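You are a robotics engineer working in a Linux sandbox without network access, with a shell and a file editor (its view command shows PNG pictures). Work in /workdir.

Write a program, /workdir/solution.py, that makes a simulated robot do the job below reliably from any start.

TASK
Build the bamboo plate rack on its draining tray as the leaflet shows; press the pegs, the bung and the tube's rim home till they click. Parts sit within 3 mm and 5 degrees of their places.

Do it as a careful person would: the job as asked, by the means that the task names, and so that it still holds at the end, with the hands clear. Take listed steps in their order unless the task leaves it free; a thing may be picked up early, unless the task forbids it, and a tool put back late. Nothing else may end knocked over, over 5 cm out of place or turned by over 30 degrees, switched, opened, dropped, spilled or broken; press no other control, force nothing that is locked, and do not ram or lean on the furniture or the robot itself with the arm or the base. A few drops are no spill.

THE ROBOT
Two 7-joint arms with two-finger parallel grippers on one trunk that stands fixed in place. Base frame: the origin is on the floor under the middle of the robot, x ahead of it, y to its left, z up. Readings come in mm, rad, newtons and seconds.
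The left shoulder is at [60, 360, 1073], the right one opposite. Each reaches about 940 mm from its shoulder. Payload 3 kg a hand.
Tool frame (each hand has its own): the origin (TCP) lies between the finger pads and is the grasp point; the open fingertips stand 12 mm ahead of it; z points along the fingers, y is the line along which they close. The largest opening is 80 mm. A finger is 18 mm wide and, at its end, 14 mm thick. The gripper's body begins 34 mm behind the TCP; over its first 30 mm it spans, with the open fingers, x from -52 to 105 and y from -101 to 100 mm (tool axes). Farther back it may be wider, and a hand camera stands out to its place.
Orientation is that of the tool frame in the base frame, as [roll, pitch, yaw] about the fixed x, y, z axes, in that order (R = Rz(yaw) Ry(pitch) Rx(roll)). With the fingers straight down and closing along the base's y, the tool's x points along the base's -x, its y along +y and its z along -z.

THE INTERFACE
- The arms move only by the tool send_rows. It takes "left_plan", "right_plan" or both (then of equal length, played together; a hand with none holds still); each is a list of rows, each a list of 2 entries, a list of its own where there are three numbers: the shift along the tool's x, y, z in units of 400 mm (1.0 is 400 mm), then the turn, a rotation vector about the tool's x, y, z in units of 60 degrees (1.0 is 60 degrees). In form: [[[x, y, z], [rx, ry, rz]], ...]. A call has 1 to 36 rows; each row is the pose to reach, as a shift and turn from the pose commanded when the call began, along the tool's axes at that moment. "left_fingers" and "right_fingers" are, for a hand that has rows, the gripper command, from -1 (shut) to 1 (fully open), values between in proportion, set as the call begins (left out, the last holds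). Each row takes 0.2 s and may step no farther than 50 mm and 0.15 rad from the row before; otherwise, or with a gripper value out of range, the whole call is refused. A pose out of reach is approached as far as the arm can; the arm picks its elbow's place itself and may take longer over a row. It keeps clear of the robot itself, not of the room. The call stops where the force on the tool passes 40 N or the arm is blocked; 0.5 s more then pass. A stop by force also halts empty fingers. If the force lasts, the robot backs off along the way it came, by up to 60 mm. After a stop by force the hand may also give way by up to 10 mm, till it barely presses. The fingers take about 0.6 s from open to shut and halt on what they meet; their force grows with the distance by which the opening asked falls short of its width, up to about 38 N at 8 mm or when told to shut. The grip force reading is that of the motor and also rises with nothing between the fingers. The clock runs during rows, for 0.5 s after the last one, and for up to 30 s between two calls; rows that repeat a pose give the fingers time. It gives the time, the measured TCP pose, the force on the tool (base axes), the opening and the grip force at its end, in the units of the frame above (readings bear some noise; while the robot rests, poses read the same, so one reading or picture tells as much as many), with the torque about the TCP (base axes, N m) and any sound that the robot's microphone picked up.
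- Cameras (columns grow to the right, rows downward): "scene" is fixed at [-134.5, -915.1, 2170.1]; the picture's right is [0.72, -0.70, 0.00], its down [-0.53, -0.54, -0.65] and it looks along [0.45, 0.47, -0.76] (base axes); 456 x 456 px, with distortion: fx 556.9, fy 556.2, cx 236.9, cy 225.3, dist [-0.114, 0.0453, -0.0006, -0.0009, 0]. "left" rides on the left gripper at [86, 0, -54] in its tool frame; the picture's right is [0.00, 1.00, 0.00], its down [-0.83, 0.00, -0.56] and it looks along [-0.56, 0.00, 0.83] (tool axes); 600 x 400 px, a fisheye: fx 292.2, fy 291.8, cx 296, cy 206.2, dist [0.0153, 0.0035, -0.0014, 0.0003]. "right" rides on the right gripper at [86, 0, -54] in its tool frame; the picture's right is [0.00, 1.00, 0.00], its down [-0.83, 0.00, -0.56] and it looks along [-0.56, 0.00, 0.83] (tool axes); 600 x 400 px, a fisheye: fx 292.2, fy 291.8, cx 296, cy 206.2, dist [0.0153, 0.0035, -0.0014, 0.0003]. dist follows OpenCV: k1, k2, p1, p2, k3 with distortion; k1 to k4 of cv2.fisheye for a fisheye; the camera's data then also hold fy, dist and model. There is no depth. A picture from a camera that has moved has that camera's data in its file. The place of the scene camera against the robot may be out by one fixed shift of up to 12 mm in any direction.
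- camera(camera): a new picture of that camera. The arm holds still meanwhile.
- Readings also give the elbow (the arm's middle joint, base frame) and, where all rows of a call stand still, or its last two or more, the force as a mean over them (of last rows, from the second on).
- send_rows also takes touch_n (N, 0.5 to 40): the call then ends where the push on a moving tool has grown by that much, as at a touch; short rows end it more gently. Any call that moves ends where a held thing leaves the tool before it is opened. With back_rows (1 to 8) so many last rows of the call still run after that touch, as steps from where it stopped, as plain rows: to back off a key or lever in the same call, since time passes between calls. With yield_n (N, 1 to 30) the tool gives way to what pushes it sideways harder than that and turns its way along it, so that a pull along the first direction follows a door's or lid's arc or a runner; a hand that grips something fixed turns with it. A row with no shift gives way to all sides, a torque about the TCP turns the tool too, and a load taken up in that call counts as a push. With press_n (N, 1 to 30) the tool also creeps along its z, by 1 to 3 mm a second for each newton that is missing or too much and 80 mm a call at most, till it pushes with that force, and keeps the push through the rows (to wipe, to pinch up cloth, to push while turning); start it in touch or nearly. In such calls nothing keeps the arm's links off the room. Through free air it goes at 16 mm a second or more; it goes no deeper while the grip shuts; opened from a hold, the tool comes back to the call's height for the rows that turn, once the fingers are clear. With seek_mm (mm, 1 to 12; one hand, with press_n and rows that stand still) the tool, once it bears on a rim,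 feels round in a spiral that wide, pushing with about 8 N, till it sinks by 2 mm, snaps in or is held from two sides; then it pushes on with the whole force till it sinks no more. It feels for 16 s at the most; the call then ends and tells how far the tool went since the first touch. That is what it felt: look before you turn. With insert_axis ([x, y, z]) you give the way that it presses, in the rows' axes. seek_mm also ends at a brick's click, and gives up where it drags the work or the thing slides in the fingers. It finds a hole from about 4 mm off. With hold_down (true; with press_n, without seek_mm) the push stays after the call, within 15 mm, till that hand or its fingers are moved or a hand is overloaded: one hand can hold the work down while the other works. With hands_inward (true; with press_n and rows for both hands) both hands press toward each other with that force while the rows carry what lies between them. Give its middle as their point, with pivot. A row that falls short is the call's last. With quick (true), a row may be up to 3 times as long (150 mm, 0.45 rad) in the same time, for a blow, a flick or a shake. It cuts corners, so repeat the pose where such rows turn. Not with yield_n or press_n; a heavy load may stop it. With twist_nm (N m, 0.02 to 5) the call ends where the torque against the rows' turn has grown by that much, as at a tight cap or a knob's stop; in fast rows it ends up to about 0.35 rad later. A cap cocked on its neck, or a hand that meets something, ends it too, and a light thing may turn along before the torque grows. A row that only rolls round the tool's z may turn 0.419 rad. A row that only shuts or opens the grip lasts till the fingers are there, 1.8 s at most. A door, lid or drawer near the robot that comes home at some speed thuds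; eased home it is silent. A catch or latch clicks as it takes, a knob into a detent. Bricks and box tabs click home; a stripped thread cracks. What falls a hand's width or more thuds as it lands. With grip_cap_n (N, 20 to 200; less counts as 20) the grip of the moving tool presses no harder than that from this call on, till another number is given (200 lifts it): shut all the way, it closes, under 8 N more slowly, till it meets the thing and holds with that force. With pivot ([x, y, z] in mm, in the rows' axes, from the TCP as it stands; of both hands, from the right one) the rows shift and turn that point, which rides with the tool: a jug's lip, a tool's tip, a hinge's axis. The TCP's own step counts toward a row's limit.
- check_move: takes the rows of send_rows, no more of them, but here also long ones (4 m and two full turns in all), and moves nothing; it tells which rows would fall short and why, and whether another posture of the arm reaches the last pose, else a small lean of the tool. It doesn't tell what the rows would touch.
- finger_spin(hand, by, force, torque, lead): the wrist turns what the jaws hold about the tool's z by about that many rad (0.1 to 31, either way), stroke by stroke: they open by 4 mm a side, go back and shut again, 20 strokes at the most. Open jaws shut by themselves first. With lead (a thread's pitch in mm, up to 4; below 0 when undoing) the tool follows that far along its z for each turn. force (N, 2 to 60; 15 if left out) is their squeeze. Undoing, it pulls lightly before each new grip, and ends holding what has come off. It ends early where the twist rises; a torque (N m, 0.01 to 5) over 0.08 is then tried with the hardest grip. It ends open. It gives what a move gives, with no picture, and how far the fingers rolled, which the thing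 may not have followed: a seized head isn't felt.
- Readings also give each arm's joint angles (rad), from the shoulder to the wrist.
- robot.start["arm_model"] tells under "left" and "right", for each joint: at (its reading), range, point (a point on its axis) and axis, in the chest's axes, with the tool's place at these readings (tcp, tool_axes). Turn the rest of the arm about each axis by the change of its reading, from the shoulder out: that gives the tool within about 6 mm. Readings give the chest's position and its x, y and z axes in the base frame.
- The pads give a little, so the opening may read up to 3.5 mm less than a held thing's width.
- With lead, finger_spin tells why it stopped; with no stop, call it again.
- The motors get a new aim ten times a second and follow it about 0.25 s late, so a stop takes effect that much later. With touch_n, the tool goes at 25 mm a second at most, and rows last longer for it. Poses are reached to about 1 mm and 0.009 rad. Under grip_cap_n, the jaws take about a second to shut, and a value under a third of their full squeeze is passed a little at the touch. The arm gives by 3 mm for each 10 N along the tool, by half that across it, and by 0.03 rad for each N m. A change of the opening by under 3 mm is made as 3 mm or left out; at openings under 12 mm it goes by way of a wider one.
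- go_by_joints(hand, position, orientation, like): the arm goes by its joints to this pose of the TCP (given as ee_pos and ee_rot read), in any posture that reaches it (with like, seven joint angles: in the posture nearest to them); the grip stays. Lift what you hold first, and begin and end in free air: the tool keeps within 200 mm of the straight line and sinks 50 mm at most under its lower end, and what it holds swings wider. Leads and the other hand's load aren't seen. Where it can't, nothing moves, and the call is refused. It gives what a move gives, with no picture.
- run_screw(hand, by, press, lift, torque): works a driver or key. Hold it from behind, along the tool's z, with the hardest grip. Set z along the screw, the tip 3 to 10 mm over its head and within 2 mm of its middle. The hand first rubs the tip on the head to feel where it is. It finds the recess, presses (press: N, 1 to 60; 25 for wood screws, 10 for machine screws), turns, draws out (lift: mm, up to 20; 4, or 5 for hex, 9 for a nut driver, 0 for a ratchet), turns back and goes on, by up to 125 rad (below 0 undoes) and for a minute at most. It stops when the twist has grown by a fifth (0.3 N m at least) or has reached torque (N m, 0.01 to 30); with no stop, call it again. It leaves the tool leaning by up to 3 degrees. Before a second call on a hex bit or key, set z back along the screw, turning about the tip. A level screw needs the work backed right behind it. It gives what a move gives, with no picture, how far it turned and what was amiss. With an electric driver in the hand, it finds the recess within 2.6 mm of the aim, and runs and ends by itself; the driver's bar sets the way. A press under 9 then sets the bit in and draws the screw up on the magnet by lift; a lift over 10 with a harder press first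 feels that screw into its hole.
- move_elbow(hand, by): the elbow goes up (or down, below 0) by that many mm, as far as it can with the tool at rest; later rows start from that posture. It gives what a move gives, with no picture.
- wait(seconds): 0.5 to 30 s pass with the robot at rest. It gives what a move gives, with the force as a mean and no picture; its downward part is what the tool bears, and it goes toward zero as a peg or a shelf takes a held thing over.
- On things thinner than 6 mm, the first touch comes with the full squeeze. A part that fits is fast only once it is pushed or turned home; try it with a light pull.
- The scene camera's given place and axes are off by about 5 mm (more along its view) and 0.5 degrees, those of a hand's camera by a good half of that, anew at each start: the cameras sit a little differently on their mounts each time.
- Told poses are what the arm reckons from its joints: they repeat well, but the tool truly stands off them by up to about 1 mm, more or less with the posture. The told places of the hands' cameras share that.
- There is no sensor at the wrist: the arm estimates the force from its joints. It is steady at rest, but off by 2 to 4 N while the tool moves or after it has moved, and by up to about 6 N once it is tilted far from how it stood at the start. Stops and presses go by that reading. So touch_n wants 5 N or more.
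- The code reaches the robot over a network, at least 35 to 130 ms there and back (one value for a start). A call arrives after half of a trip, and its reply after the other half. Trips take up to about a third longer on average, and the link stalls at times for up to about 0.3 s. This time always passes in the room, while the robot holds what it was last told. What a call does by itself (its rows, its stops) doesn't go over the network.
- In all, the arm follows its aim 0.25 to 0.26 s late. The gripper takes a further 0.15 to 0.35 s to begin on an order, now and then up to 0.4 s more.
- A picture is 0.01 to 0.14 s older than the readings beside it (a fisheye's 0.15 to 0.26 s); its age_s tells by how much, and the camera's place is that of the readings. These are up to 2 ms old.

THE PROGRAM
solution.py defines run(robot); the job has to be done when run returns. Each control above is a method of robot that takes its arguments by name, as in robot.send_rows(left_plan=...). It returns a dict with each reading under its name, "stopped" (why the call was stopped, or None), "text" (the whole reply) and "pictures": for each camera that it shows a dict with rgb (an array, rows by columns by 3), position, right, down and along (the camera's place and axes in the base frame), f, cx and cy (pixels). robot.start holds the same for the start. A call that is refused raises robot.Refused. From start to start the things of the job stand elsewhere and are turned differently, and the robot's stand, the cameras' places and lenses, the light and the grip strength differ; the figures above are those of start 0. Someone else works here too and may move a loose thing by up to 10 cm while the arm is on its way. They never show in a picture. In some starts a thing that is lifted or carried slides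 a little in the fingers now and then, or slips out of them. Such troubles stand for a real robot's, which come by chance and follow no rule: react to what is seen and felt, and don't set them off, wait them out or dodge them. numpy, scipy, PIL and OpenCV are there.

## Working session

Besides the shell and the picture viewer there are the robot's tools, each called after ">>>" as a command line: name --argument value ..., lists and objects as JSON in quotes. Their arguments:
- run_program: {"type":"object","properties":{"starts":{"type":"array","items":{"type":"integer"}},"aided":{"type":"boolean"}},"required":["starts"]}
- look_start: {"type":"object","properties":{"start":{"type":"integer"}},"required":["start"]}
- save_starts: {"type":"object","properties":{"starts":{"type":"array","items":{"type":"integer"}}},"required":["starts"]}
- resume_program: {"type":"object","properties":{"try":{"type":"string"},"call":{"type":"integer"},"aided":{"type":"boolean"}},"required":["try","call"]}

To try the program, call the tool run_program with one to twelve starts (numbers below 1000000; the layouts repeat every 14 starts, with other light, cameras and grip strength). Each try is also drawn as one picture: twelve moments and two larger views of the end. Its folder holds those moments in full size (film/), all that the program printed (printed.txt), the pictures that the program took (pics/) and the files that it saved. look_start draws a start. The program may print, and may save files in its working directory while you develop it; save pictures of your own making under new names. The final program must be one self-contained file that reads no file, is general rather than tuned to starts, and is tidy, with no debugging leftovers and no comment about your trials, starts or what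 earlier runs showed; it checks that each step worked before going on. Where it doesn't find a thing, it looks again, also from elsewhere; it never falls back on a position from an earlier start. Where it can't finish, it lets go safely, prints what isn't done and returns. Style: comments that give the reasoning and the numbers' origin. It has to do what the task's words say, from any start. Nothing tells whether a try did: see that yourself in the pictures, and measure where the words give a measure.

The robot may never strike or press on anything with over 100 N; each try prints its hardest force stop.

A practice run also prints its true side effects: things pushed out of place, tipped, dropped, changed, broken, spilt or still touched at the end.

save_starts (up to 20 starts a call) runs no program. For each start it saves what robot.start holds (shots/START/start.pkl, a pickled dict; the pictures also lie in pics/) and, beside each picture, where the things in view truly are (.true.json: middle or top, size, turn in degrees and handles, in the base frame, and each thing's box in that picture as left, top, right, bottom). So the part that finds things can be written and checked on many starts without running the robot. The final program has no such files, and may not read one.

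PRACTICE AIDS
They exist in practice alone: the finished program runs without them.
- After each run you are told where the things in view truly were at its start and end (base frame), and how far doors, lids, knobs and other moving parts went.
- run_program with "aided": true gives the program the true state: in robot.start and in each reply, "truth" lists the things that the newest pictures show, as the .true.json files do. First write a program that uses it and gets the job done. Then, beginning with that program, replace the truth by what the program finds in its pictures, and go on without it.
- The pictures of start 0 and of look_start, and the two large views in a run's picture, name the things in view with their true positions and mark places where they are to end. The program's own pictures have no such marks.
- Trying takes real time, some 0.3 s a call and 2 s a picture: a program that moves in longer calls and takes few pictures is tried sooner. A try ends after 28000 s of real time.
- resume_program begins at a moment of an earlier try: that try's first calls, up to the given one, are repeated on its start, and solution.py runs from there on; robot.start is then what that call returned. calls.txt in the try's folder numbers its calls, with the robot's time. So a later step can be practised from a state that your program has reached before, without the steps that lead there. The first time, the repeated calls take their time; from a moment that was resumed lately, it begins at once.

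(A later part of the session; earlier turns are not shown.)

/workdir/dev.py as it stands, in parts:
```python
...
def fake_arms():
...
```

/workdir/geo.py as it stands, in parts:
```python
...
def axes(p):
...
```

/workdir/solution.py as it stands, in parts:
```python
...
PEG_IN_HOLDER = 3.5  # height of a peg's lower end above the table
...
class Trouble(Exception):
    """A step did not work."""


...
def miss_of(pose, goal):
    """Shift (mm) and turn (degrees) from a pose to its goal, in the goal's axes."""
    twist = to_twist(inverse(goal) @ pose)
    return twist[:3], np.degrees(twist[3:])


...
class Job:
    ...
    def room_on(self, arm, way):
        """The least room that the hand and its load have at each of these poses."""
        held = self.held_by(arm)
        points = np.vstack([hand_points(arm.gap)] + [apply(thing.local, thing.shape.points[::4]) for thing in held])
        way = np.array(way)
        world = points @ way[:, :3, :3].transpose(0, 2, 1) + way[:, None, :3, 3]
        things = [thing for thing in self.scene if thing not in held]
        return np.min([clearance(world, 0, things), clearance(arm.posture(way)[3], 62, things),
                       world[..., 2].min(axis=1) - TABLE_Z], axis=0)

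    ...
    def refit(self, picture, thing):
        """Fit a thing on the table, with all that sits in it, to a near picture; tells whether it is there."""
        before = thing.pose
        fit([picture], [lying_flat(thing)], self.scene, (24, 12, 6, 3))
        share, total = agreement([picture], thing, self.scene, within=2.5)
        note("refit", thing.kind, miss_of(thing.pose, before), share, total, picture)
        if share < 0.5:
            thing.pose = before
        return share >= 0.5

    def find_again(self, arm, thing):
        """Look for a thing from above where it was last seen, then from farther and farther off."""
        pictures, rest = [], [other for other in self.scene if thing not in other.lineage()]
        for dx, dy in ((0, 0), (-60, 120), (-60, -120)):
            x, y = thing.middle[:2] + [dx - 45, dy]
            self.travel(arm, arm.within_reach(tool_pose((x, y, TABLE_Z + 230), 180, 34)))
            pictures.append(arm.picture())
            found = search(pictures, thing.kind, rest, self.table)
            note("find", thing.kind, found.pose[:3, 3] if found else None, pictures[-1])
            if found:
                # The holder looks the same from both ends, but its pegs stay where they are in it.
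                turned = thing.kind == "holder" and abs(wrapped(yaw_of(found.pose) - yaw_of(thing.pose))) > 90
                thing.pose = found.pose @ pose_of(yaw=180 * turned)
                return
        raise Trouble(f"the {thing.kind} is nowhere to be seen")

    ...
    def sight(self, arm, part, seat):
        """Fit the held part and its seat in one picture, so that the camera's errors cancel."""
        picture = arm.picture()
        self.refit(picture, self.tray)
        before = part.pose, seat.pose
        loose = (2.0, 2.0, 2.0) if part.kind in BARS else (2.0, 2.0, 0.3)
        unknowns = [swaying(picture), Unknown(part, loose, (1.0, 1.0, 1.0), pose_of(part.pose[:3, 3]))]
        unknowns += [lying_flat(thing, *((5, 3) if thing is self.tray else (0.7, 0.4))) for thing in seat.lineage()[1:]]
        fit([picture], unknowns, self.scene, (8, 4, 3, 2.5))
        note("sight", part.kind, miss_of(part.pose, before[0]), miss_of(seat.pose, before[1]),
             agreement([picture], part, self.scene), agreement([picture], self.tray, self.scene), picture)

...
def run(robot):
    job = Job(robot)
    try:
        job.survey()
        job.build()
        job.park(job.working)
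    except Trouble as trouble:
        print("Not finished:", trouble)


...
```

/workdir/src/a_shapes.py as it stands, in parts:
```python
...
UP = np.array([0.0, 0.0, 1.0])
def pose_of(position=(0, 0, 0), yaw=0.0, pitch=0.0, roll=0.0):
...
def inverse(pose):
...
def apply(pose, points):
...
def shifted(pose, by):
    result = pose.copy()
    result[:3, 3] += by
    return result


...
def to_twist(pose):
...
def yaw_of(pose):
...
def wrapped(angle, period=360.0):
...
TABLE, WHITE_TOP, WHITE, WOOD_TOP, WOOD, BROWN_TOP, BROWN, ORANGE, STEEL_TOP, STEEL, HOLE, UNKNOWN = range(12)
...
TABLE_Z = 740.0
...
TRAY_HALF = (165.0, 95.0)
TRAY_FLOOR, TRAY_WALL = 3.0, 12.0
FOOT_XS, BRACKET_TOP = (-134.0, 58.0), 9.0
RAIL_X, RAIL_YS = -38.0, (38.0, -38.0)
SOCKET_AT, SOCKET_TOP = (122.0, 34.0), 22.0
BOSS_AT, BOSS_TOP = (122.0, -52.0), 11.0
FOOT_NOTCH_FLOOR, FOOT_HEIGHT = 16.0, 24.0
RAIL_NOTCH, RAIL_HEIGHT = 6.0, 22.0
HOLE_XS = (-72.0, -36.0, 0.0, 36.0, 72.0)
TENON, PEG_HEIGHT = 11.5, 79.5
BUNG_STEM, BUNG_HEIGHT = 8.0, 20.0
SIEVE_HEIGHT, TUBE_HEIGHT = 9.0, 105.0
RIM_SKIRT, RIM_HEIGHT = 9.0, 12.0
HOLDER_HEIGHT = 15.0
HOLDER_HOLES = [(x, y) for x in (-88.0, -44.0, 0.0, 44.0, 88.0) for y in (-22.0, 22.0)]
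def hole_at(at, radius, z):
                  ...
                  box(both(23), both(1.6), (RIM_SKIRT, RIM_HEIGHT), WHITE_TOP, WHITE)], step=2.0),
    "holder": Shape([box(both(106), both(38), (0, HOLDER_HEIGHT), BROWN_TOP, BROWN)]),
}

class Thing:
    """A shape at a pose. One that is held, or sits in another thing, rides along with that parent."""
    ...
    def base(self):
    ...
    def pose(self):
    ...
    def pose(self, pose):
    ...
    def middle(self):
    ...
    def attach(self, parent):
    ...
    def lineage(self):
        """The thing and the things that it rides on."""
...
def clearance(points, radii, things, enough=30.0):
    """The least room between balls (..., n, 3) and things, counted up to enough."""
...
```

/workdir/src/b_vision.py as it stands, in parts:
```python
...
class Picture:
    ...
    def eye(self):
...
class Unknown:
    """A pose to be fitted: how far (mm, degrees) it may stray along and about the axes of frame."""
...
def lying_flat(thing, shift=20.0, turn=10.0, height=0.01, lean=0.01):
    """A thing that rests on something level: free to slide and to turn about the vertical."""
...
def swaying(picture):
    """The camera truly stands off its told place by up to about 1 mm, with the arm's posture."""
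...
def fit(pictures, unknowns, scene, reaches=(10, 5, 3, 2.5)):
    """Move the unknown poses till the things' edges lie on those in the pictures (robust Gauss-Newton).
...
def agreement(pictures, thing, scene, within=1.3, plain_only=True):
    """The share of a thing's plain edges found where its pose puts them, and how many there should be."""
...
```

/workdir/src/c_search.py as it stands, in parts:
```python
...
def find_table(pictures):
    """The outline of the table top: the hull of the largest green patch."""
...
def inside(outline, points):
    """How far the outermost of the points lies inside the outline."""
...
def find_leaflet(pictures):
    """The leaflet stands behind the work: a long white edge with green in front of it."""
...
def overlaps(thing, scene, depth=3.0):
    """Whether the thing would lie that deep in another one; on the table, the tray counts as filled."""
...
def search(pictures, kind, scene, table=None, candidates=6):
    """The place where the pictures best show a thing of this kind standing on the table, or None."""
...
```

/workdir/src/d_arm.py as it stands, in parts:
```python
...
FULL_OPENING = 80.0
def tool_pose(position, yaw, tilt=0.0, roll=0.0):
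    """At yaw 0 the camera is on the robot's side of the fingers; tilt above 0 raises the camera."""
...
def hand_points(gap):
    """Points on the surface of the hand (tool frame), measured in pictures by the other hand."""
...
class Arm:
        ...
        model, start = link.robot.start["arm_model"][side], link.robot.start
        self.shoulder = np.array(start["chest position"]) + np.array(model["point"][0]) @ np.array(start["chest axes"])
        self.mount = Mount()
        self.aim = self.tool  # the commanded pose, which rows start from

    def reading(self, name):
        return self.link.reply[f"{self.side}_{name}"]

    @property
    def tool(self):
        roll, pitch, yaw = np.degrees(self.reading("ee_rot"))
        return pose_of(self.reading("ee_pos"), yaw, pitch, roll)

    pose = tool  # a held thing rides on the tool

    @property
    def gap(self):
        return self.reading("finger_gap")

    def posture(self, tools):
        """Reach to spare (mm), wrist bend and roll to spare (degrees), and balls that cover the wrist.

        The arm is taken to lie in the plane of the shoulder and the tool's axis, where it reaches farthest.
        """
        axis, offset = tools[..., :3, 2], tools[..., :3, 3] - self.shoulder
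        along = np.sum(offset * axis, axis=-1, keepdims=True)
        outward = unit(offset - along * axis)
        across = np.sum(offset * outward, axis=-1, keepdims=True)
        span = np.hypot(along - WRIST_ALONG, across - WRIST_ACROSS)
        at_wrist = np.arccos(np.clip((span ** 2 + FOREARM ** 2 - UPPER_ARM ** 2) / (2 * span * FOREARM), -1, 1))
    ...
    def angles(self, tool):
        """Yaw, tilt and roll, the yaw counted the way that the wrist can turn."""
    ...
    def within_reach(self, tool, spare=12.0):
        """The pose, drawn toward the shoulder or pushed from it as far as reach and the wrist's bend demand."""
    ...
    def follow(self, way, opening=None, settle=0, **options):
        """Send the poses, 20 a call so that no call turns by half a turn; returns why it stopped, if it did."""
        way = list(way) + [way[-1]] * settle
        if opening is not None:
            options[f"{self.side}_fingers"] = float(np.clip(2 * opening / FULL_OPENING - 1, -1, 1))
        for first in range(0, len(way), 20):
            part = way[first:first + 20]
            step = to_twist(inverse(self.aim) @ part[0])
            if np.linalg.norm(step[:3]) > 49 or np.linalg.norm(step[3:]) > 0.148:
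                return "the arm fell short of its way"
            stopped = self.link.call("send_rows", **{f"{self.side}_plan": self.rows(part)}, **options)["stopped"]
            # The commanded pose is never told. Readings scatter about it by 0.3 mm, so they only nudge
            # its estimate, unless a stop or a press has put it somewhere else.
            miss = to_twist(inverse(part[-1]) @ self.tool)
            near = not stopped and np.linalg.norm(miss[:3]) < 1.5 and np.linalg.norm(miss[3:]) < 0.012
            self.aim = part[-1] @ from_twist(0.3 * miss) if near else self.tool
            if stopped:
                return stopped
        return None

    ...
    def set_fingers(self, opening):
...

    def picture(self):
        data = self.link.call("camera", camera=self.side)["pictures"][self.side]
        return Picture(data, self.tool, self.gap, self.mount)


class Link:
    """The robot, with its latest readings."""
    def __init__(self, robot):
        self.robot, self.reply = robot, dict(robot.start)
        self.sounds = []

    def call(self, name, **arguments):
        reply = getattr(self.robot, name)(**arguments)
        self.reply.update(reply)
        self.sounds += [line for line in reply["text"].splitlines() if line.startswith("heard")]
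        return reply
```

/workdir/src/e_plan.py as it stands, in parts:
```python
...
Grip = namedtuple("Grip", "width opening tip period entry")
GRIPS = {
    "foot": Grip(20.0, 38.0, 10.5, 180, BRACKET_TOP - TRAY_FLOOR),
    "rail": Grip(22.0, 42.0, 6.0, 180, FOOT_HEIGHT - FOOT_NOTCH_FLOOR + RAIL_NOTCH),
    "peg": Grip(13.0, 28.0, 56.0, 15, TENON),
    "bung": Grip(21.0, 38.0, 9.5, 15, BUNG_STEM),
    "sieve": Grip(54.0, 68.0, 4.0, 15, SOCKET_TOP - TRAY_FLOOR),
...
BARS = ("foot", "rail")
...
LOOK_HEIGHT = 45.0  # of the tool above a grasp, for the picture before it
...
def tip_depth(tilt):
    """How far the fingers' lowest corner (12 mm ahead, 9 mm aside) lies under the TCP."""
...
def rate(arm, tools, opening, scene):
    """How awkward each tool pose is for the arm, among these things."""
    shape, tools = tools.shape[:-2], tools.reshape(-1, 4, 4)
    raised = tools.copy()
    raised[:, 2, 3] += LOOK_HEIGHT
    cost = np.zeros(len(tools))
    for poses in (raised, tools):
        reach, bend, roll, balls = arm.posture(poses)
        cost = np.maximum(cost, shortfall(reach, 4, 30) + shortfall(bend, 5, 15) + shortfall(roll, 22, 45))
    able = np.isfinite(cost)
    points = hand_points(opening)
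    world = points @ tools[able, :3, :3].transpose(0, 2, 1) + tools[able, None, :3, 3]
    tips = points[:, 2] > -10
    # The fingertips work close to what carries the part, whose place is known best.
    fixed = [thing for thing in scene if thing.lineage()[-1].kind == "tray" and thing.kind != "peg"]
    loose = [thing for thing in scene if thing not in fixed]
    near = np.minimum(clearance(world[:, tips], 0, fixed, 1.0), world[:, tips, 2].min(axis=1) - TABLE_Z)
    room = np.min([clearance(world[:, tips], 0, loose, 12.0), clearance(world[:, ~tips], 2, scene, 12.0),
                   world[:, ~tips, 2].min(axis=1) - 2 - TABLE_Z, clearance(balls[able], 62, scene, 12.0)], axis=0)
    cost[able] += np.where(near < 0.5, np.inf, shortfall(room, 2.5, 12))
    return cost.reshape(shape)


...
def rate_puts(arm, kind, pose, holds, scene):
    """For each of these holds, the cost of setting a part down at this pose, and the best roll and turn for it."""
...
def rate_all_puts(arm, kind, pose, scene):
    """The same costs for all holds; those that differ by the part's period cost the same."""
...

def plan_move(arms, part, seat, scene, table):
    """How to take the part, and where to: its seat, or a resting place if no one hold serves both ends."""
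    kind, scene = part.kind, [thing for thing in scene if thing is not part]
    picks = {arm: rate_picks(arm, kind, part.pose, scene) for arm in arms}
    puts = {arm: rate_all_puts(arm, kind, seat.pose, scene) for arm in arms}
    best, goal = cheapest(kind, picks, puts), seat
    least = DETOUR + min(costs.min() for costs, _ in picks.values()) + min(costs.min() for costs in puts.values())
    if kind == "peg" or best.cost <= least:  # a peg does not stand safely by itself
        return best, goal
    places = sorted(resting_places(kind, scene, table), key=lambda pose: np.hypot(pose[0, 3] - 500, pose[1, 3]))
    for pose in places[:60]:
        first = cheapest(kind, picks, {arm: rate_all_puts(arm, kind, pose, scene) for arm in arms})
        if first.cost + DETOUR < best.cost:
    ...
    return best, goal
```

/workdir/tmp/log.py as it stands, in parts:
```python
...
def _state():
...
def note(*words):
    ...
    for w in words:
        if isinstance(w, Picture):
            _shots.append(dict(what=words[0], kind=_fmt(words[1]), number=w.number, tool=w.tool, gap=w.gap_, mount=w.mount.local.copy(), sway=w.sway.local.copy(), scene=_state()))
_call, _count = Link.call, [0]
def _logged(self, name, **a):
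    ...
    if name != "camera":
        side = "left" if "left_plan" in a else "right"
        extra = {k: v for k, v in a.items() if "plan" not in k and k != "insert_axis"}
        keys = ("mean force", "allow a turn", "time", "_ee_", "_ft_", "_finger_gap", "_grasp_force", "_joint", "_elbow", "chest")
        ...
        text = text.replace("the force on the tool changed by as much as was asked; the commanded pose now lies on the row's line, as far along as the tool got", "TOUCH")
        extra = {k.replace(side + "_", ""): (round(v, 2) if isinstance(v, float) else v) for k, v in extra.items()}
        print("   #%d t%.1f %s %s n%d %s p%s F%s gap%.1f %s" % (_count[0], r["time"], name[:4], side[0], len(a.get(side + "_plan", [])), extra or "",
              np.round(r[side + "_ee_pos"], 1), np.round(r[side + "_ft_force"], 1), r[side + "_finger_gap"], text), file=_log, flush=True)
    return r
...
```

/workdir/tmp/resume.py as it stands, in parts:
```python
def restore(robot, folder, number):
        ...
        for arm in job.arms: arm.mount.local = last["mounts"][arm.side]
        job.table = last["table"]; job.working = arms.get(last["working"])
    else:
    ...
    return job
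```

```bash
cd /workdir; python3 - <<'EOF'
import re
def sub(f,a,b):
    s=open(f).read(); assert s.count(a)==1,(f,a,s.count(a)); open(f,'w').write(s.replace(a,b))
A='src/a_shapes.py'
sub(A,"TRAY_FLOOR, TRAY_WALL = 3.0, 12.0","TRAY_FLOOR, TRAY_WALL = 3.5, 12.0")
sub(A,"(122.0, 34.0), 22.0","(122.0, 34.0), 22.5")
sub(A,"HOLDER_HEIGHT = 15.0","HOLDER_HEIGHT, PEG_IN_HOLDER = 15.0, 4.0  # the second is the height of a peg's lower end")
sub(A,"""(0, HOLDER_HEIGHT), BROWN_TOP, BROWN)]),""","""(0, HOLDER_HEIGHT), BROWN_TOP, BROWN)]
                    + [hole_at(at, 5.0, HOLDER_HEIGHT) for at in HOLDER_HOLES]),""")
D='src/d_arm.py'
sub(D,'''    def picture(self):''','''    @property
    def twisted(self):
        """Whether the elbow has drifted so far out of the arm's plane that joints may meet their ends."""
        return abs(self.reading("joint angles")[2]) > 0.8

    def untwist(self):
        """Back to the posture in that plane, for a tool that points down at yaw 0 in free air."""
        offset = self.tool[:3, 3] - self.shoulder
        heading = float(-self.sign * np.arctan2(offset[1], offset[0]))
        self.link.call("go_by_joints", hand=self.side, position=list(self.reading("ee_pos")),
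                       orientation=list(self.reading("ee_rot")), like=[heading, 0.3, 0, 1.9, 0, 1.0, heading])
        self.aim = self.tool

    def picture(self):''')
sub(D,'''        self.sounds = []
''','''        self.clicks = 0
''')
sub(D,'''        self.sounds += [line for line in reply["text"].splitlines() if line.startswith("heard")]
''','''        self.clicks += sum(line.startswith("heard") and ("snap" in line or "click" in line)
                           for line in reply["text"].splitlines())
''')
E='src/e_plan.py'
sub(E,'"peg": Grip(13.0, 28.0,','"peg": Grip(13.0, 21.0,')
sub(E,'''def plan_move(arms, part, seat, scene, table):''','''def release_pose(seat):
    """Where a part is let go. The fingers don't fit into the socket, so the sieve falls the last 16 mm."""
    return raised(seat.pose, 16.0 * (seat.kind == "sieve" and seat.parent is not None))


def plan_move(arms, part, seat, scene, table):''')
sub(E,"rate_all_puts(arm, kind, seat.pose, scene) for arm in arms}\n    best","rate_all_puts(arm, kind, release_pose(seat), scene) for arm in arms}\n    best")
sub(E,'''    raised = tools.copy()
    raised[:, 2, 3] += LOOK_HEIGHT
    cost = np.zeros(len(tools))
    for poses in (raised, tools):''','''    cost = np.zeros(len(tools))
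    for poses in (raised(tools, LOOK_HEIGHT), tools):''')
open(E,'a').write('''

WALL_OPENING = 16.0


def wall_holds():
    """Pinches of the tray's wall away from brackets, boss and socket, the fingertips 1.5 mm over its floor."""
    x, y = np.array(TRAY_HALF) - 1.5
    spots = [(along, sign * y, 0) for along in (-90, -40, 10) for sign in (-1, 1)] + [(-x, 0, 90), (x, -20, 90)]
    return np.array([tool_pose((x, y, TRAY_FLOOR + 1.5 + tip_depth(tilt)), yaw + turn, tilt)
                     for (x, y, yaw), turn, tilt in itertools.product(spots, (0, 180), (0, 20, 34))])


def reach_cost(arms, seat, shift=(0, 0, 0)):
    """How awkward a seat is by its distance alone."""
    return min(rate_all_puts(arm, seat.kind, shifted(release_pose(seat), shift), []).min() for arm in arms)


def plan_pull(arms, tray, seat, scene, table):
    """A short, free slide of the tray that brings the seat into reach: cost, arm, tool pose and shift."""
    others = [thing for thing in scene if tray not in thing.lineage()]
    tools, pulls = tray.pose @ wall_holds(), [(np.inf, None, None, None)]
    for length, heading in itertools.product((20, 32, 44, 60, 80), range(120, 241, 15)):
        shift = apply(pose_of(yaw=heading), (length, 0, 0))
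        on_way = [Thing("tray", shifted(tray.pose, share * shift)) for share in (0.5, 1)]
        if inside(table, on_way[-1].points) < 5 or any(overlaps(thing, others, depth=-4.0) for thing in on_way):
            continue
        cost = reach_cost(arms, seat, shift) + (length / 60) ** 2
        for arm in arms if cost < min(pull[0] for pull in pulls) else ():
            rated = rate(arm, tools, WALL_OPENING, [thing for thing in scene if thing is not tray])
            rated = np.maximum(rated, rate(arm, shifted(tools, shift), WALL_OPENING, others))
            pulls.append((cost + rated.min(), arm, wall_holds()[rated.argmin()], shift))
    return min(pulls, key=lambda pull: pull[0])
''')
sub(A,'''    result[:3, 3] += by
    return result
''','''    result[..., :3, 3] += by
    return result


def raised(pose, by):
    return shifted(pose, by * UP)
''')
EOF
cat > src/f_job.py <<'EOF'


# ----------------------------------------------------------------------------
# The job.
# ----------------------------------------------------------------------------

COUNTS = {"tube": 1, "holder": 1, "rail": 2, "foot": 2, "bung": 1, "rim": 1, "sieve": 1}
PRESSED = ("bung", "peg", "rim")


class Trouble(Exception):
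    """A step did not work."""


class Slipped(Trouble):
    """The held part has left the fingers."""


def miss_of(pose, goal):
    """Shift (mm) and turn (degrees) from a pose to its goal, in the goal's axes."""
    twist = to_twist(inverse(goal) @ pose)
    return twist[:3], np.degrees(twist[3:])


def note(*words):
    pass


class Job:
    def __init__(self, robot):
        self.link = Link(robot)
        self.arms = [Arm(self.link, side) for side in ("left", "right")]
        self.scene, self.tray, self.table = [], None, None
        self.working = None
        self.columns = {}  # of each peg in the holder

    # -- moving about ---------------------------------------------------------

    def held_by(self, arm):
        return [thing for thing in self.scene if thing.parent is arm]

    def room_on(self, arm, way):
        """The least room that the hand and its load have at each of these poses."""
        held = self.held_by(arm)
        points = np.vstack([hand_points(arm.gap)] + [apply(thing.local, thing.shape.points[::4]) for thing in held])
        way = np.array(way)
        world = points @ way[:, :3, :3].transpose(0, 2, 1) + way[:, None, :3, 3]
        things = [thing for thing in self.scene if thing not in held]
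        return np.min([clearance(world, 0, things), clearance(arm.posture(way)[3], 62, things),
                       world[..., 2].min(axis=1) - TABLE_Z], axis=0)

    def travel(self, arm, goal, opening=None, settle=2):
        """Up, across and down. A load is carried as low as is clear, so that it would not fall far."""
        if self.working not in (None, arm):  # one hand works at a time
            self.park(self.working)
        self.working = arm
        start = arm.aim
        lowest = max(start[2, 3], goal[2, 3])
        if np.linalg.norm((goal - start)[:2, 3]) > 60 and not self.held_by(arm):
            lowest = max(lowest, TABLE_Z + 150)  # over everything, wherever it may have been moved to
        for height in np.arange(lowest, lowest + 200, 12):
            ends = [raised(tool, height - tool[2, 3]) for tool in (start, goal)]
            ends = [arm.within_reach(tool, 4) if height > TABLE_Z + 140 else tool for tool in ends]
            if self.room_on(arm, [ends[0]] + arm.line(*ends, step=20, spare=12)).min() > 18:
                break
        way = arm.line(start, ends[0], step=25) + arm.line(*ends, spare=12) + arm.line(ends[1], goal, step=25)
        self.go(arm, way, opening=opening, settle=settle)

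    def feel(self, arm, way, **options):
        """A move that may end early, at a touch; tells whether it did."""
        stopped = arm.follow(way, **options)
        for part in self.held_by(arm):
            if arm.gap < GRIPS[part.kind].width - 6:
                raise Slipped(f"the {part.kind} slipped out of the fingers")
        return stopped

    def go(self, arm, way, **options):
        """A move that has to arrive."""
        stopped = self.feel(arm, way, **options)
        shift, turn = miss_of(arm.tool, way[-1])
        if stopped or np.linalg.norm(shift) > 6 or np.linalg.norm(turn) > 3:
            raise Trouble(stopped or "the arm fell short of its way")

    def rise(self, arm, by, step=23):
        self.feel(arm, arm.line(arm.aim, raised(arm.aim, by), step), settle=2)

    def park(self, arm):
        """High over the table's end: clear of the other arm, and far enough out not to fold over the shoulder."""
        self.travel(arm, tool_pose((660, arm.sign * 500, 990), 0), settle=0)
        if arm.twisted:
            arm.untwist()
        self.working = None

    # -- looking --------------------------------------------------------------

    def survey(self):
        """Look at the table from above and at the tray from three sides; find everything; calibrate the cameras."""
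        pictures = []
        for arm in self.arms:
            self.park(arm)
        for arm in self.arms:
            for x, y, z, yaw, tilt in ((720, 470, 1010, -180, 34), (720, 260, 1010, -180, 34), (690, 50, 1010, -180, 34),
                                       (720, 40, 880, -180, 0), (720, 40, 880, -90, 0), (720, 40, 880, 0, 0)):
                self.travel(arm, tool_pose((x, arm.sign * y, z), arm.sign * yaw, tilt))
                pictures.append(arm.picture())
        self.tray = search(pictures, "tray", [], candidates=2)
        self.scene = [self.tray]
        self.calibrate(pictures, (10, 6, 4, 3))
        self.table = find_table(pictures)
        self.scene += filter(None, [find_leaflet(pictures)])
        for kind, count in COUNTS.items():
            for _ in range(count):
                thing = search(pictures, kind, self.scene, self.table)
                self.scene.append(thing)
                for index, at in enumerate(HOLDER_HOLES if kind == "holder" else []):
                    self.scene.append(Thing("peg", thing.pose @ pose_of((*at, PEG_IN_HOLDER)), parent=thing))
                    self.columns[self.scene[-1]] = index // 2
        self.calibrate(pictures, (4, 3, 2.5))
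        note("surveyed", "all", pictures[-1])

    def calibrate(self, pictures, reaches):
        things = [lying_flat(thing) for thing in self.scene if thing.parent is None and thing.kind != "leaflet"]
        mounts = [Unknown(arm.mount, (3, 3, 5), 0.4, np.eye(4)) for arm in self.arms]
        fit(pictures, things + mounts + [swaying(picture) for picture in pictures], self.scene, reaches)

    def refit(self, picture, thing):
        """Fit a thing on the table, with all that sits in it, to a near picture; tells whether it is there."""
        before = thing.pose
        fit([picture], [lying_flat(thing)], self.scene, (24, 12, 6, 3))
        share, total = agreement([picture], thing, self.scene, within=2.5)
        note("refit", thing.kind, miss_of(thing.pose, before), share, total, picture)
        if share < 0.5:
            thing.pose = before
        return share >= 0.5

    def find_again(self, arm, thing):
        """Look for a thing from above where it was last seen, then from both sides."""
        pictures, rest = [], [other for other in self.scene if thing not in other.lineage()]
        for dx, dy in ((0, 0), (-40, 100), (-40, -100)):
            x, y = thing.middle[:2] + [dx - 45, dy]
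            self.travel(arm, arm.within_reach(tool_pose((x, y, TABLE_Z + 170), 180, 34)), FULL_OPENING)
            pictures.append(arm.picture())
            found = search(pictures, thing.kind, rest, self.table) if thing.kind != "peg" else None
            note("find", thing.kind, found.pose[:3, 3] if found else None, pictures[-1])
            if found:
                # The holder looks the same from both ends, but its pegs stay where they are in it.
                turned = thing.kind == "holder" and abs(wrapped(yaw_of(found.pose) - yaw_of(thing.pose))) > 90
                thing.pose = found.pose @ pose_of(yaw=180 * turned)
                return
        raise Trouble(f"the {thing.kind} is nowhere to be seen")

    def still_there(self, arm, thing):
        """A near look before a grasp; where the thing has been moved, it is found anew."""
        root, expected = thing.lineage()[-1], thing.middle
        if not self.refit(arm.picture(), root):
            self.find_again(arm, root)
            return False
        return np.linalg.norm(thing.middle - expected) < 6

    def sight(self, arm, part, seat):
        """Fit the held part and its seat in one picture, so that the camera's errors cancel."""
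        picture = arm.picture()
        self.refit(picture, self.tray)
        before = part.pose, seat.pose
        loose = (2.0, 2.0, 2.0) if part.kind in BARS else (2.0, 2.0, 0.3)
        unknowns = [swaying(picture), Unknown(part, loose, (1.0, 1.0, 1.0), pose_of(part.pose[:3, 3]))]
        unknowns += [lying_flat(thing, *((5, 3) if thing is self.tray else (0.7, 0.4))) for thing in seat.lineage()[1:]]
        fit([picture], unknowns, self.scene, (8, 4, 3, 2.5))
        note("sight", part.kind, miss_of(part.pose, before[0]), miss_of(seat.pose, before[1]),
             agreement([picture], part, self.scene), agreement([picture], self.tray, self.scene), picture)

    def sits(self, arm, part):
        """Whether a picture shows a part in the place where it was let go."""
        picture, place = arm.picture(), part.local.copy()
        self.refit(picture, self.tray)
        unknowns = [swaying(picture), lying_flat(self.tray, 3, 2), lying_flat(part, 1.5, 1, 1.5, 1.5)]
        fit([picture], unknowns, self.scene, (6, 3, 2.5))
        off = np.linalg.norm(apply(part.local, part.shape.points) - apply(place, part.shape.points), axis=1).max()
        note("placed", part.kind, off, miss_of(part.local, place), agreement([picture], part, self.scene), picture)
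        flat = inverse(place) @ part.local
        part.local = place @ pose_of((*flat[:2, 3], 0), yaw_of(flat))
        return True

    # -- handling -------------------------------------------------------------

    def grasp(self, arm, tool, width):
        self.go(arm, arm.line(arm.aim, raised(tool, 32), step=10))
        self.go(arm, arm.line(arm.aim, tool, step=4), touch_n=10)
        arm.set_fingers(0)
        note("gripped", arm.gap, miss_of(arm.tool, tool))
        if not width - 3.5 < arm.gap < width + 2:  # the pads give by up to 3.5 mm
            raise Trouble("the fingers did not close on what they should")

    def take(self, part, plan):
        arm, grip = plan.arm, GRIPS[part.kind]
        if arm.twisted:
            self.park(arm)
        self.travel(arm, raised(part.pose @ plan.roll @ plan.hold, LOOK_HEIGHT), grip.opening)
        if not self.still_there(arm, part):
            return False
        self.grasp(arm, part.pose @ plan.roll @ plan.hold, grip.width)
        part.pose = part.pose @ plan.roll
        part.attach(arm)
        self.go(arm, arm.line(arm.aim, raised(arm.aim, 18), step=6))
        return True

    def insert(self, arm, part, seat, place):
        """Lower the held part into its seat, feeling for the way in where it lands on the edge."""
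        entry = GRIPS[part.kind].entry - (release_pose(seat) - seat.pose)[2, 3]

        def tool_at(height, askew=0.0):
            return raised(release_pose(seat), height) @ pose_of(yaw=askew) @ place @ inverse(part.local)

        def height():
            return (arm.tool - tool_at(0))[2, 3]

        for seek in (2, 3, 4):
            # The arm ignores turns under half a degree, so a bar arrives turned by more and is then turned true.
            hover = tool_at(entry + 8, askew=1.5 * (part.kind in BARS))
            if seek == 2:
                self.travel(arm, hover)
            else:
                self.rise(arm, 10)
                self.go(arm, arm.line(arm.aim, hover, step=10), settle=2)
            self.sight(arm, part, seat)
            self.go(arm, [tool_at(entry + 2.5)], settle=1)
            note("ready", miss_of(arm.tool, tool_at(0)))
            self.feel(arm, arm.line(arm.aim, tool_at(0 if part.kind == "sieve" else -2.5), step=1.1), touch_n=7)
            note("lowered", part.kind, height(), miss_of(part.pose, tool_at(0) @ part.local))
            inside_at = entry - 2.2 if part.kind in PRESSED else 1.6
            if height() > inside_at:
                self.feel(arm, [arm.aim], settle=3, seek_mm=seek, press_n=9, insert_axis=list(-arm.tool[2, :3]))
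                note("sought", part.kind, height(), miss_of(part.pose, tool_at(0) @ part.local))
            if height() < inside_at:
                return height()
        self.rise(arm, 15)
        raise Trouble(f"the {part.kind} does not go in")

    def put(self, arm, part, seat):
        """Set the held part into its seat or on the table, and let go; tells whether it clicked."""
        scene, clicks = [thing for thing in self.scene if thing is not part], self.link.clicks
        _, roll, turn = (values[0] for values in
                         rate_puts(arm, part.kind, release_pose(seat), inverse(part.local)[None], scene))
        tool = seat.pose @ roll @ turn @ inverse(part.local)
        if seat.parent is None:
            self.travel(arm, raised(tool, 8))
            self.feel(arm, arm.line(arm.aim, raised(tool, -4), step=1.5), touch_n=6)
        else:
            height = self.insert(arm, part, seat, roll @ turn)
            for force in (15, 24, 34) if part.kind in PRESSED else ():
                if self.link.clicks > clicks or force > 15 and height < 1.2 and part.kind == "peg":
                    break
                # The arm gives by 0.3 mm a newton, and the stop comes a quarter of a second late.
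                before = arm.tool[2, 3]
                self.feel(arm, arm.line(arm.aim, raised(arm.aim, -height - 0.6 * force - 3), step=1.2), touch_n=force)
                height += arm.tool[2, 3] - before
                note("pressed", part.kind, force, height, self.link.clicks - clicks)
        part.attach(seat.parent)
        part.pose = seat.pose @ turn
        arm.set_fingers(GRIPS[part.kind].opening)
        self.rise(arm, LOOK_HEIGHT)
        return self.link.clicks > clicks

    def pull_tray(self, seat):
        """Slide the tray nearer by its wall."""
        cost, arm, hold, shift = plan_pull(self.arms, self.tray, seat, self.scene, self.table)
        note("pull", cost, arm.side if arm else None, shift, hold[:3, 3] if arm else None)
        if cost >= reach_cost(self.arms, seat):
            return
        self.travel(arm, raised(self.tray.pose @ hold, LOOK_HEIGHT), WALL_OPENING)
        if self.still_there(arm, self.tray):
            self.grasp(arm, self.tray.pose @ hold, 3.0)
            self.feel(arm, arm.line(arm.aim, shifted(arm.aim, shift), step=4), touch_n=15)
            self.tray.pose = shifted(self.tray.pose, (arm.tool - self.tray.pose @ hold)[:3, 3] * [1, 1, 0])
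            arm.set_fingers(WALL_OPENING)
            self.rise(arm, LOOK_HEIGHT)
            self.still_there(arm, self.tray)

    def install(self, seat, parts):
        """Bring one of the parts to the seat; returns it and whether it clicked."""
        for _ in range(8):
            if reach_cost(self.arms, seat) > 1.5:
                self.pull_tray(seat)
            plans = [(*plan_move(self.arms, part, seat, self.scene, self.table), part) for part in parts]
            plan, goal, part = min(plans, key=lambda entry: entry[0].cost)
            arm = plan.arm
            note("plan", seat.kind, arm.side, plan.cost, arm.angles(part.pose @ plan.roll @ plan.hold), plan.hold[:3, 3], goal is seat)
            if not np.isfinite(plan.cost):
                raise Trouble(f"the {seat.kind} is out of reach")
            try:
                if not self.take(part, plan):
                    continue
                parts = [part]
                clicked = self.put(arm, part, goal)
                if goal is seat and self.sits(arm, part):
                    return part, clicked
            except Slipped:
                note("SLIPPED", part.kind, part.pose[:3, 3])
                part.attach(None)
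                part.pose = pose_of((*part.pose[:2, 3], TABLE_Z), yaw_of(part.pose))
                self.rise(arm, 60)
                self.find_again(arm, part)
        raise Trouble(f"the {seat.kind} would not go to its place")

    def loose(self, kind):
        return [thing for thing in self.scene if thing.kind == kind and thing.lineage()[-1] is not self.tray]

    def mount(self, kind, base, local):
        part, clicked = self.install(Thing(kind, base.pose @ local, parent=base), self.loose(kind))
        if kind in PRESSED and not clicked:
            raise Trouble(f"the {kind} did not click")
        return part

    def fill(self, rail):
        """Press five pegs home. A peg clicks in one hole only and slides through freely in the others.

        The holder keeps them in the order of the holes, but neither it nor the rail shows from which end.
        So a peg that stays silent is moved on, and each click or silence tells more about the order.
        """
        seats = [Thing("peg", rail.pose @ pose_of((x, 0, RAIL_HEIGHT - TENON)), parent=rail) for x in HOLE_XS]
        orders, silent, stray = [seats, seats[::-1]], set(), None
        free = sorted(seats, key=lambda seat: -np.linalg.norm(seat.middle - self.arms[1].shoulder))
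        while free:
            pairs = [(seat, peg) for seat in free for peg in ([stray] if stray else self.loose("peg"))
                     if (seat, peg) not in silent]
            pairs = [(seat, peg) for seat, peg in pairs
                     if any(order[self.columns[peg]] is seat for order in orders)] or pairs
            if not pairs:
                raise Trouble("a peg clicks in none of the free holes")
            seat = pairs[0][0]
            peg, clicked = self.install(seat, [peg for other, peg in pairs if other is seat])
            note("PEG", self.columns[peg], seats.index(seat), clicked)
            orders = [order for order in orders if (order[self.columns[peg]] is seat) == clicked]
            stray = None if clicked else peg
            if clicked:
                free.remove(seat)
            else:
                silent.add((seat, peg))

    def build(self):
        tray = self.tray
        self.mount("bung", tray, pose_of((*BOSS_AT, BOSS_TOP - BUNG_STEM)))
        for x in FOOT_XS:
            self.mount("foot", tray, pose_of((x, 0, TRAY_FLOOR), 90))
        height = TRAY_FLOOR + FOOT_NOTCH_FLOOR - RAIL_NOTCH
        for rail in [self.mount("rail", tray, pose_of((RAIL_X, y, height))) for y in RAIL_YS]:
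            self.fill(rail)
        self.mount("sieve", tray, pose_of((*SOCKET_AT, TRAY_FLOOR)))
        tube = self.mount("tube", tray, pose_of((*SOCKET_AT, TRAY_FLOOR + SIEVE_HEIGHT)))
        along = yaw_of(tray.pose) - yaw_of(tube.pose)
        self.mount("rim", tube, pose_of((0, 0, TUBE_HEIGHT - RIM_SKIRT), along))


def run(robot):
    job = Job(robot)
    try:
        job.survey()
        job.build()
        job.park(job.working)
        print("DONE")
    except Trouble as trouble:
        print("Not finished:", trouble)
EOF
python3 - <<'EOF'
f='/workdir/tmp/log.py'; s=open(f).read()
s=s.replace("scene=_state()))","scene=_state(),\n                               mounts={a.side: a.mount.local.copy() for a in _job[0].arms}, table=_job[0].table, working=getattr(_job[0].working, 'side', None),\n                               columns={_job[0].scene.index(t): c for t, c in _job[0].columns.items() if t in _job[0].scene}))")
s=s.replace('''        side = "left" if "left_plan" in a else "right"''','''        side = a.get("hand") or ("left" if "left_plan" in a else "right")''')
s=s.replace('''k != "insert_axis"}''','''k not in ("insert_axis", "position", "orientation", "like")}''')
s=s.replace('''F%s gap%.1f %s" % (''','''F%s q3=%.2f gap%.1f %s" % (''').replace('''r[side + "_finger_gap"], text)''','''r[side + "_joint angles"][2], r[side + "_finger_gap"], text)''')
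s=s.replace('''        extra = {k.replace''','''        text = text.replace("it sank and bears again, or is held from two sides; the commanded pose is now the measured one", "SANK").replace("tool went since the first touch", "went")
        extra = {k.replace''')
open(f,'w').write(s)
f='/workdir/tmp/resume.py'; s=open(f).read()
s=s.replace('''job.table = last["table"];''','''job.columns = {job.scene[i]: c for i, c in last["columns"].items()}; job.table = last["table"];''')
open(f,'w').write(s)
EOF
./mk.sh tmp/log.py
cat > tmp/t8.py <<'EOF'
from dev import *
import time
arms=fake_arms()
table=np.float32([[520,-600],[1000,-600],[1000,600],[520,600]])[:,None]
for tp in ((763,-51,-179),(766,-76,174),(764,93,-8),(717,95,15),(788,-101,-80)):
    tray=Thing('tray',pose_of((tp[0],tp[1],740),tp[2]))
    seats=[('bung',pose_of((*BOSS_AT,3)))]+[('foot',pose_of((x,0,3.5),90)) for x in FOOT_XS]+[('rail',pose_of((RAIL_X,y,13.5))) for y in RAIL_YS]+[('peg',pose_of((RAIL_X+x,y,24))) for y in RAIL_YS for x in (-72,72)]+[('sieve',pose_of((*SOCKET_AT,3.5))),('tube',pose_of((*SOCKET_AT,12.5))),('rim',pose_of((*SOCKET_AT,108)))]
    print(tp)
    for k,l in seats:
        seat=Thing(k,tray.pose@l,parent=tray); c=reach_cost(arms,seat)
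        if c>0.3: print('  ',k,seat.pose[:3,3],round(c,2))
        if c>1.5:
            t=time.time(); p=plan_pull(arms,tray,seat,[tray],table); print('     pull',p[0],p[1].side,p[2][:3,3],p[3],time.time()-t)
            tray.pose=shifted(tray.pose,p[3]); print('     then',reach_cost(arms,seat))
EOF
./py tmp/t8.py
```

```text
(763, -51, -179)
   foot [896.98 -48.66 743.5 ] inf
     pull 1.931409042266972 left [-40.   -93.5   19.35] [-57.96 -15.53   0.  ] 0.27510762214660645
     then 0.9314090422669721
(766, -76, 174)
   foot [899.27 -90.01 743.5 ] inf
     pull 1.4203814184807513 left [-40.   -93.5   19.98] [-38.11 -22.     0.  ] 0.29026150703430176
     then 0.8826036407029736
(764, 93, -8)
   bung [877.58  24.53 743.  ] 0.73
   foot [821.44  84.93 743.5 ] 0.68
(717, 95, 15)
(788, -101, -80)
   rail [818.82 -56.98 753.5 ] 0.79
```

>>> run_program --starts '[0,2,3,4]'

```text
start 0: the program ran to its end; ended at 58 s after 29 calls; force stops 0; side effects: none; picture: runs/022_start0/film.png
truly, at the start (base frame, mm): draining tray middle [781.0, -101.0, 751.0], turned -109.0 degrees; rack foot middle [652.0, 159.0, 752.0], turned -179.0 degrees; rack rail middle [743.0, 415.0, 751.0], turned 12.0 degrees; rack foot middle [771.0, 211.0, 752.0], turned 169.0 degrees; rack rail middle [684.0, 320.0, 751.0], turned -165.0 degrees; drain sieve middle [923.0, -425.0, 744.0], turned 175.0 degrees; chopstick tube middle [851.0, -526.0, 792.0], turned 49.0 degrees; rack peg middle [651.0, -349.0, 784.0], turned -82.0 degrees; rack peg middle [694.0, -343.0, 784.0], turned -82.0 degrees; rack peg middle [738.0, -336.0, 784.0], turned -82.0 degrees; rack peg middle [781.0, -330.0, 784.0], turned -82.0 degrees; rack peg middle [825.0, -323.0, 784.0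], turned -82.0 degrees; rack peg middle [657.0, -393.0, 784.0], turned -82.0 degrees; rack peg middle [701.0, -386.0, 784.0], turned -82.0 degrees; rack peg middle [744.0, -380.0, 784.0], turned -82.0 degrees; rack peg middle [788.0, -373.0, 784.0], turned -82.0 degrees
truly, at the end (base frame, mm): draining tray middle [781.0, -101.0, 751.0], turned -109.0 degrees; rack foot middle [652.0, 159.0, 752.0], turned -179.0 degrees; rack rail middle [743.0, 415.0, 751.0], turned 12.0 degrees; rack foot middle [771.0, 211.0, 752.0], turned 169.0 degrees; rack rail middle [684.0, 320.0, 751.0], turned -165.0 degrees; drain sieve middle [923.0, -425.0, 744.0], turned 175.0 degrees; chopstick tube middle [851.0, -526.0, 792.0], turned 49.0 degrees; rack peg middle [651.0, -349.0, 784.0], turned -82.0 degrees; rack peg middle [694.0, -343.0, 784.0], turned -82.0 degrees; rack peg middle [738.0, -336.0, 784.0], turned -82.0 degrees; rack peg middle [781.0, -330.0, 784.0], turned -82.0 degrees; rack peg middle [825.0, -323.0, 784.0], turned -82.0 degrees; rack peg middle [657.0, -393.0, 784.0], turned -82.0 degrees; rack peg middle [701.0, -386.0, 784.0], turned -82.0 degrees; rack peg middle [744.0, -380.0, 784.0], turned -82.0 degrees; rack peg middle [788.0, -373.0, 784.0], turned -82.0 degrees
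CRASH n.py", line 1441, in run
    job.survey()
    ~~~~~~~~~~^^
  File "solution.py", line 1200, in survey
    self.scene.append(Thing("peg", thing.pose @ pose_of((*at, PEG_IN_HOLDER)), parent=thing))
                                   ^^^^^^^^^^
AttributeError: 'NoneType' object has no attribute 'pose'

start 2: the program ran to its end; ended at 58 s after 29 calls; force stops 0; side effects: none; picture: runs/022_start2/film.png
truly, at the start (base frame, mm): draining tray middle [762.0, -68.0, 751.0], turned -91.0 degrees; rack foot middle [601.0, 42.0, 752.0], turned -105.0 degrees; rack rail middle [754.0, 314.0, 751.0], turned 0.0 degrees; rack foot middle [833.0, 207.0, 752.0], turned 55.0 degrees; rack rail middle [731.0, 464.0, 751.0], turned -19.0 degrees; drain sieve middle [580.0, -150.0, 744.0], turned 30.0 degrees; chopstick tube middle [629.0, -369.0, 792.0], turned -37.0 degrees; rack peg middle [740.0, -285.0, 784.0], turned -91.0 degrees; rack peg middle [784.0, -285.0, 784.0], turned -91.0 degrees; rack peg middle [828.0, -286.0, 784.0], turned -91.0 degrees; rack peg middle [872.0, -287.0, 784.0], turned -91.0 degrees; rack peg middle [916.0, -287.0, 784.0], turned -91.0 degrees; rack peg middle [739.0, -328.0, 784.0], turned -91.0 degrees; rack peg middle [783.0, -329.0, 784.0], turned -91.0 degrees; rack peg middle [827.0, -330.0, 784.0], turned -91.0 degrees; rack peg middle [871.0, -331.0, 784.0], turned -91.0 degrees
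truly, at the end (base frame, mm): draining tray middle [762.0, -68.0, 751.0], turned -91.0 degrees; rack foot middle [601.0, 42.0, 752.0], turned -105.0 degrees; rack rail middle [754.0, 314.0, 751.0], turned 0.0 degrees; rack foot middle [833.0, 207.0, 752.0], turned 55.0 degrees; rack rail middle [731.0, 464.0, 751.0], turned -19.0 degrees; drain sieve middle [580.0, -150.0, 744.0], turned 30.0 degrees; chopstick tube middle [629.0, -369.0, 792.0], turned -37.0 degrees; rack peg middle [740.0, -285.0, 784.0], turned -91.0 degrees; rack peg middle [784.0, -285.0, 784.0], turned -91.0 degrees; rack peg middle [828.0, -286.0, 784.0], turned -91.0 degrees; rack peg middle [872.0, -287.0, 784.0], turned -91.0 degrees; rack peg middle [916.0, -287.0, 784.0], turned -91.0 degrees; rack peg middle [739.0, -328.0, 784.0], turned -91.0 degrees; rack peg middle [783.0, -329.0, 784.0], turned -91.0 degrees; rack peg middle [827.0, -330.0, 784.0], turned -91.0 degrees; rack peg middle [871.0, -331.0, 784.0], turned -91.0 degrees
CRASH n.py", line 1441, in run
    job.survey()
    ~~~~~~~~~~^^
  File "solution.py", line 1200, in survey
    self.scene.append(Thing("peg", thing.pose @ pose_of((*at, PEG_IN_HOLDER)), parent=thing))
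                                   ^^^^^^^^^^
AttributeError: 'NoneType' object has no attribute 'pose'

start 3: the program ran to its end; ended at 793 s after 357 calls; force stops 0; side effects: none; picture: runs/022_start3/film.png
truly, at the start (base frame, mm): draining tray middle [761.0, -61.0, 751.0], turned -87.0 degrees; rack foot middle [853.0, 146.0, 752.0], turned -173.0 degrees; rack rail middle [821.0, 428.0, 751.0], turned 162.0 degrees; rack foot middle [707.0, 293.0, 752.0], turned 1.0 degrees; rack rail middle [921.0, 244.0, 751.0], turned 11.0 degrees; drain sieve middle [638.0, -488.0, 744.0], turned 161.0 degrees; chopstick tube middle [882.0, -451.0, 792.0], turned -58.0 degrees; rack peg middle [649.0, -273.0, 784.0], turned -106.0 degrees; rack peg middle [691.0, -286.0, 784.0], turned -106.0 degrees; rack peg middle [734.0, -298.0, 784.0], turned -106.0 degrees; rack peg middle [776.0, -311.0, 784.0], turned -106.0 degrees; rack peg middle [818.0, -323.0, 784.0], turned -106.0 degrees; rack peg middle [637.0, -316.0, 784.0], turned -106.0 degrees; rack peg middle [679.0, -328.0, 784.0], turned -106.0 degrees; rack peg middle [721.0, -341.0, 784.0], turned -106.0 degrees; rack peg middle [763.0, -353.0, 784.0], turned -106.0 degrees
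truly, at the end (base frame, mm): draining tray middle [761.0, -57.0, 751.0], turned -85.0 degrees; rack foot middle [766.0, -116.0, 756.0], turned -175.0 degrees; rack rail middle [795.0, -16.0, 765.0], turned 95.0 degrees; rack foot middle [748.0, 75.0, 756.0], turned 5.0 degrees; rack rail middle [719.0, -24.0, 765.0], turned -85.0 degrees; chopstick tube middle [806.0, -176.0, 805.0], turned -98.0 degrees; rack peg middle [802.0, -87.0, 805.0], turned -84.0 degrees; rack peg middle [799.0, -52.0, 804.0], turned -99.0 degrees; rack peg middle [719.0, -23.0, 805.0], turned 156.0 degrees; rack peg middle [723.0, -60.0, 804.0], turned 155.0 degrees; rack peg middle [788.0, 55.0, 804.0], turned -85.0 degrees; rack peg middle [712.0, 47.0, 804.0], turned 50.0 degrees; rack peg middle [716.0, 12.0, 804.0], turned 155.0 degrees; rack peg middle [795.0, -16.0, 804.0], turned 141.0 degrees; rack peg middle [792.0, 19.0, 804.0], turned 111.0 degrees; rack peg middle [726.0, -96.0, 804.0], turned 5.0 degrees
DONE

start 4: the program ran to its end; ended at 57 s after 29 calls; force stops 0; side effects: none; picture: runs/022_start4/film.png
truly, at the start (base frame, mm): draining tray middle [763.0, -51.0, 751.0], turned -179.0 degrees; rack foot middle [832.0, 93.0, 752.0], turned -3.0 degrees; rack rail middle [760.0, 245.0, 751.0], turned 0.0 degrees; rack foot middle [609.0, 151.0, 752.0], turned 151.0 degrees; rack rail middle [711.0, 373.0, 751.0], turned 135.0 degrees; drain sieve middle [583.0, -537.0, 744.0], turned -25.0 degrees; chopstick tube middle [892.0, -231.0, 792.0], turned -20.0 degrees; rack peg middle [717.0, -385.0, 784.0], turned -68.0 degrees; rack peg middle [758.0, -368.0, 784.0], turned -68.0 degrees; rack peg middle [799.0, -352.0, 784.0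], turned -68.0 degrees; rack peg middle [839.0, -335.0, 784.0], turned -68.0 degrees; rack peg middle [880.0, -318.0, 784.0], turned -68.0 degrees; rack peg middle [734.0, -426.0, 784.0], turned -68.0 degrees; rack peg middle [775.0, -409.0, 784.0], turned -68.0 degrees; rack peg middle [816.0, -392.0, 784.0], turned -68.0 degrees; rack peg middle [856.0, -376.0, 784.0], turned -68.0 degrees
truly, at the end (base frame, mm): draining tray middle [763.0, -51.0, 751.0], turned -179.0 degrees; rack foot middle [832.0, 93.0, 752.0], turned -3.0 degrees; rack rail middle [760.0, 245.0, 751.0], turned 0.0 degrees; rack foot middle [609.0, 151.0, 752.0], turned 151.0 degrees; rack rail middle [711.0, 373.0, 751.0], turned 135.0 degrees; drain sieve middle [583.0, -537.0, 744.0], turned -25.0 degrees; chopstick tube middle [892.0, -231.0, 792.0], turned -20.0 degrees; rack peg middle [717.0, -385.0, 784.0], turned -68.0 degrees; rack peg middle [758.0, -368.0, 784.0], turned -68.0 degrees; rack peg middle [799.0, -352.0, 784.0], turned -68.0 degrees; rack peg middle [839.0, -335.0, 784.0], turned -68.0 degrees; rack peg middle [880.0, -318.0, 784.0], turned -68.0 degrees; rack peg middle [734.0, -426.0, 784.0], turned -68.0 degrees; rack peg middle [775.0, -409.0, 784.0], turned -68.0 degrees; rack peg middle [816.0, -392.0, 784.0], turned -68.0 degrees; rack peg middle [856.0, -376.0, 784.0], turned -68.0 degrees
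CRASH n.py", line 1441, in run
    job.survey()
    ~~~~~~~~~~^^
  File "solution.py", line 1200, in survey
    self.scene.append(Thing("peg", thing.pose @ pose_of((*at, PEG_IN_HOLDER)), parent=thing))
                                   ^^^^^^^^^^
AttributeError: 'NoneType' object has no attribute 'pose'
```

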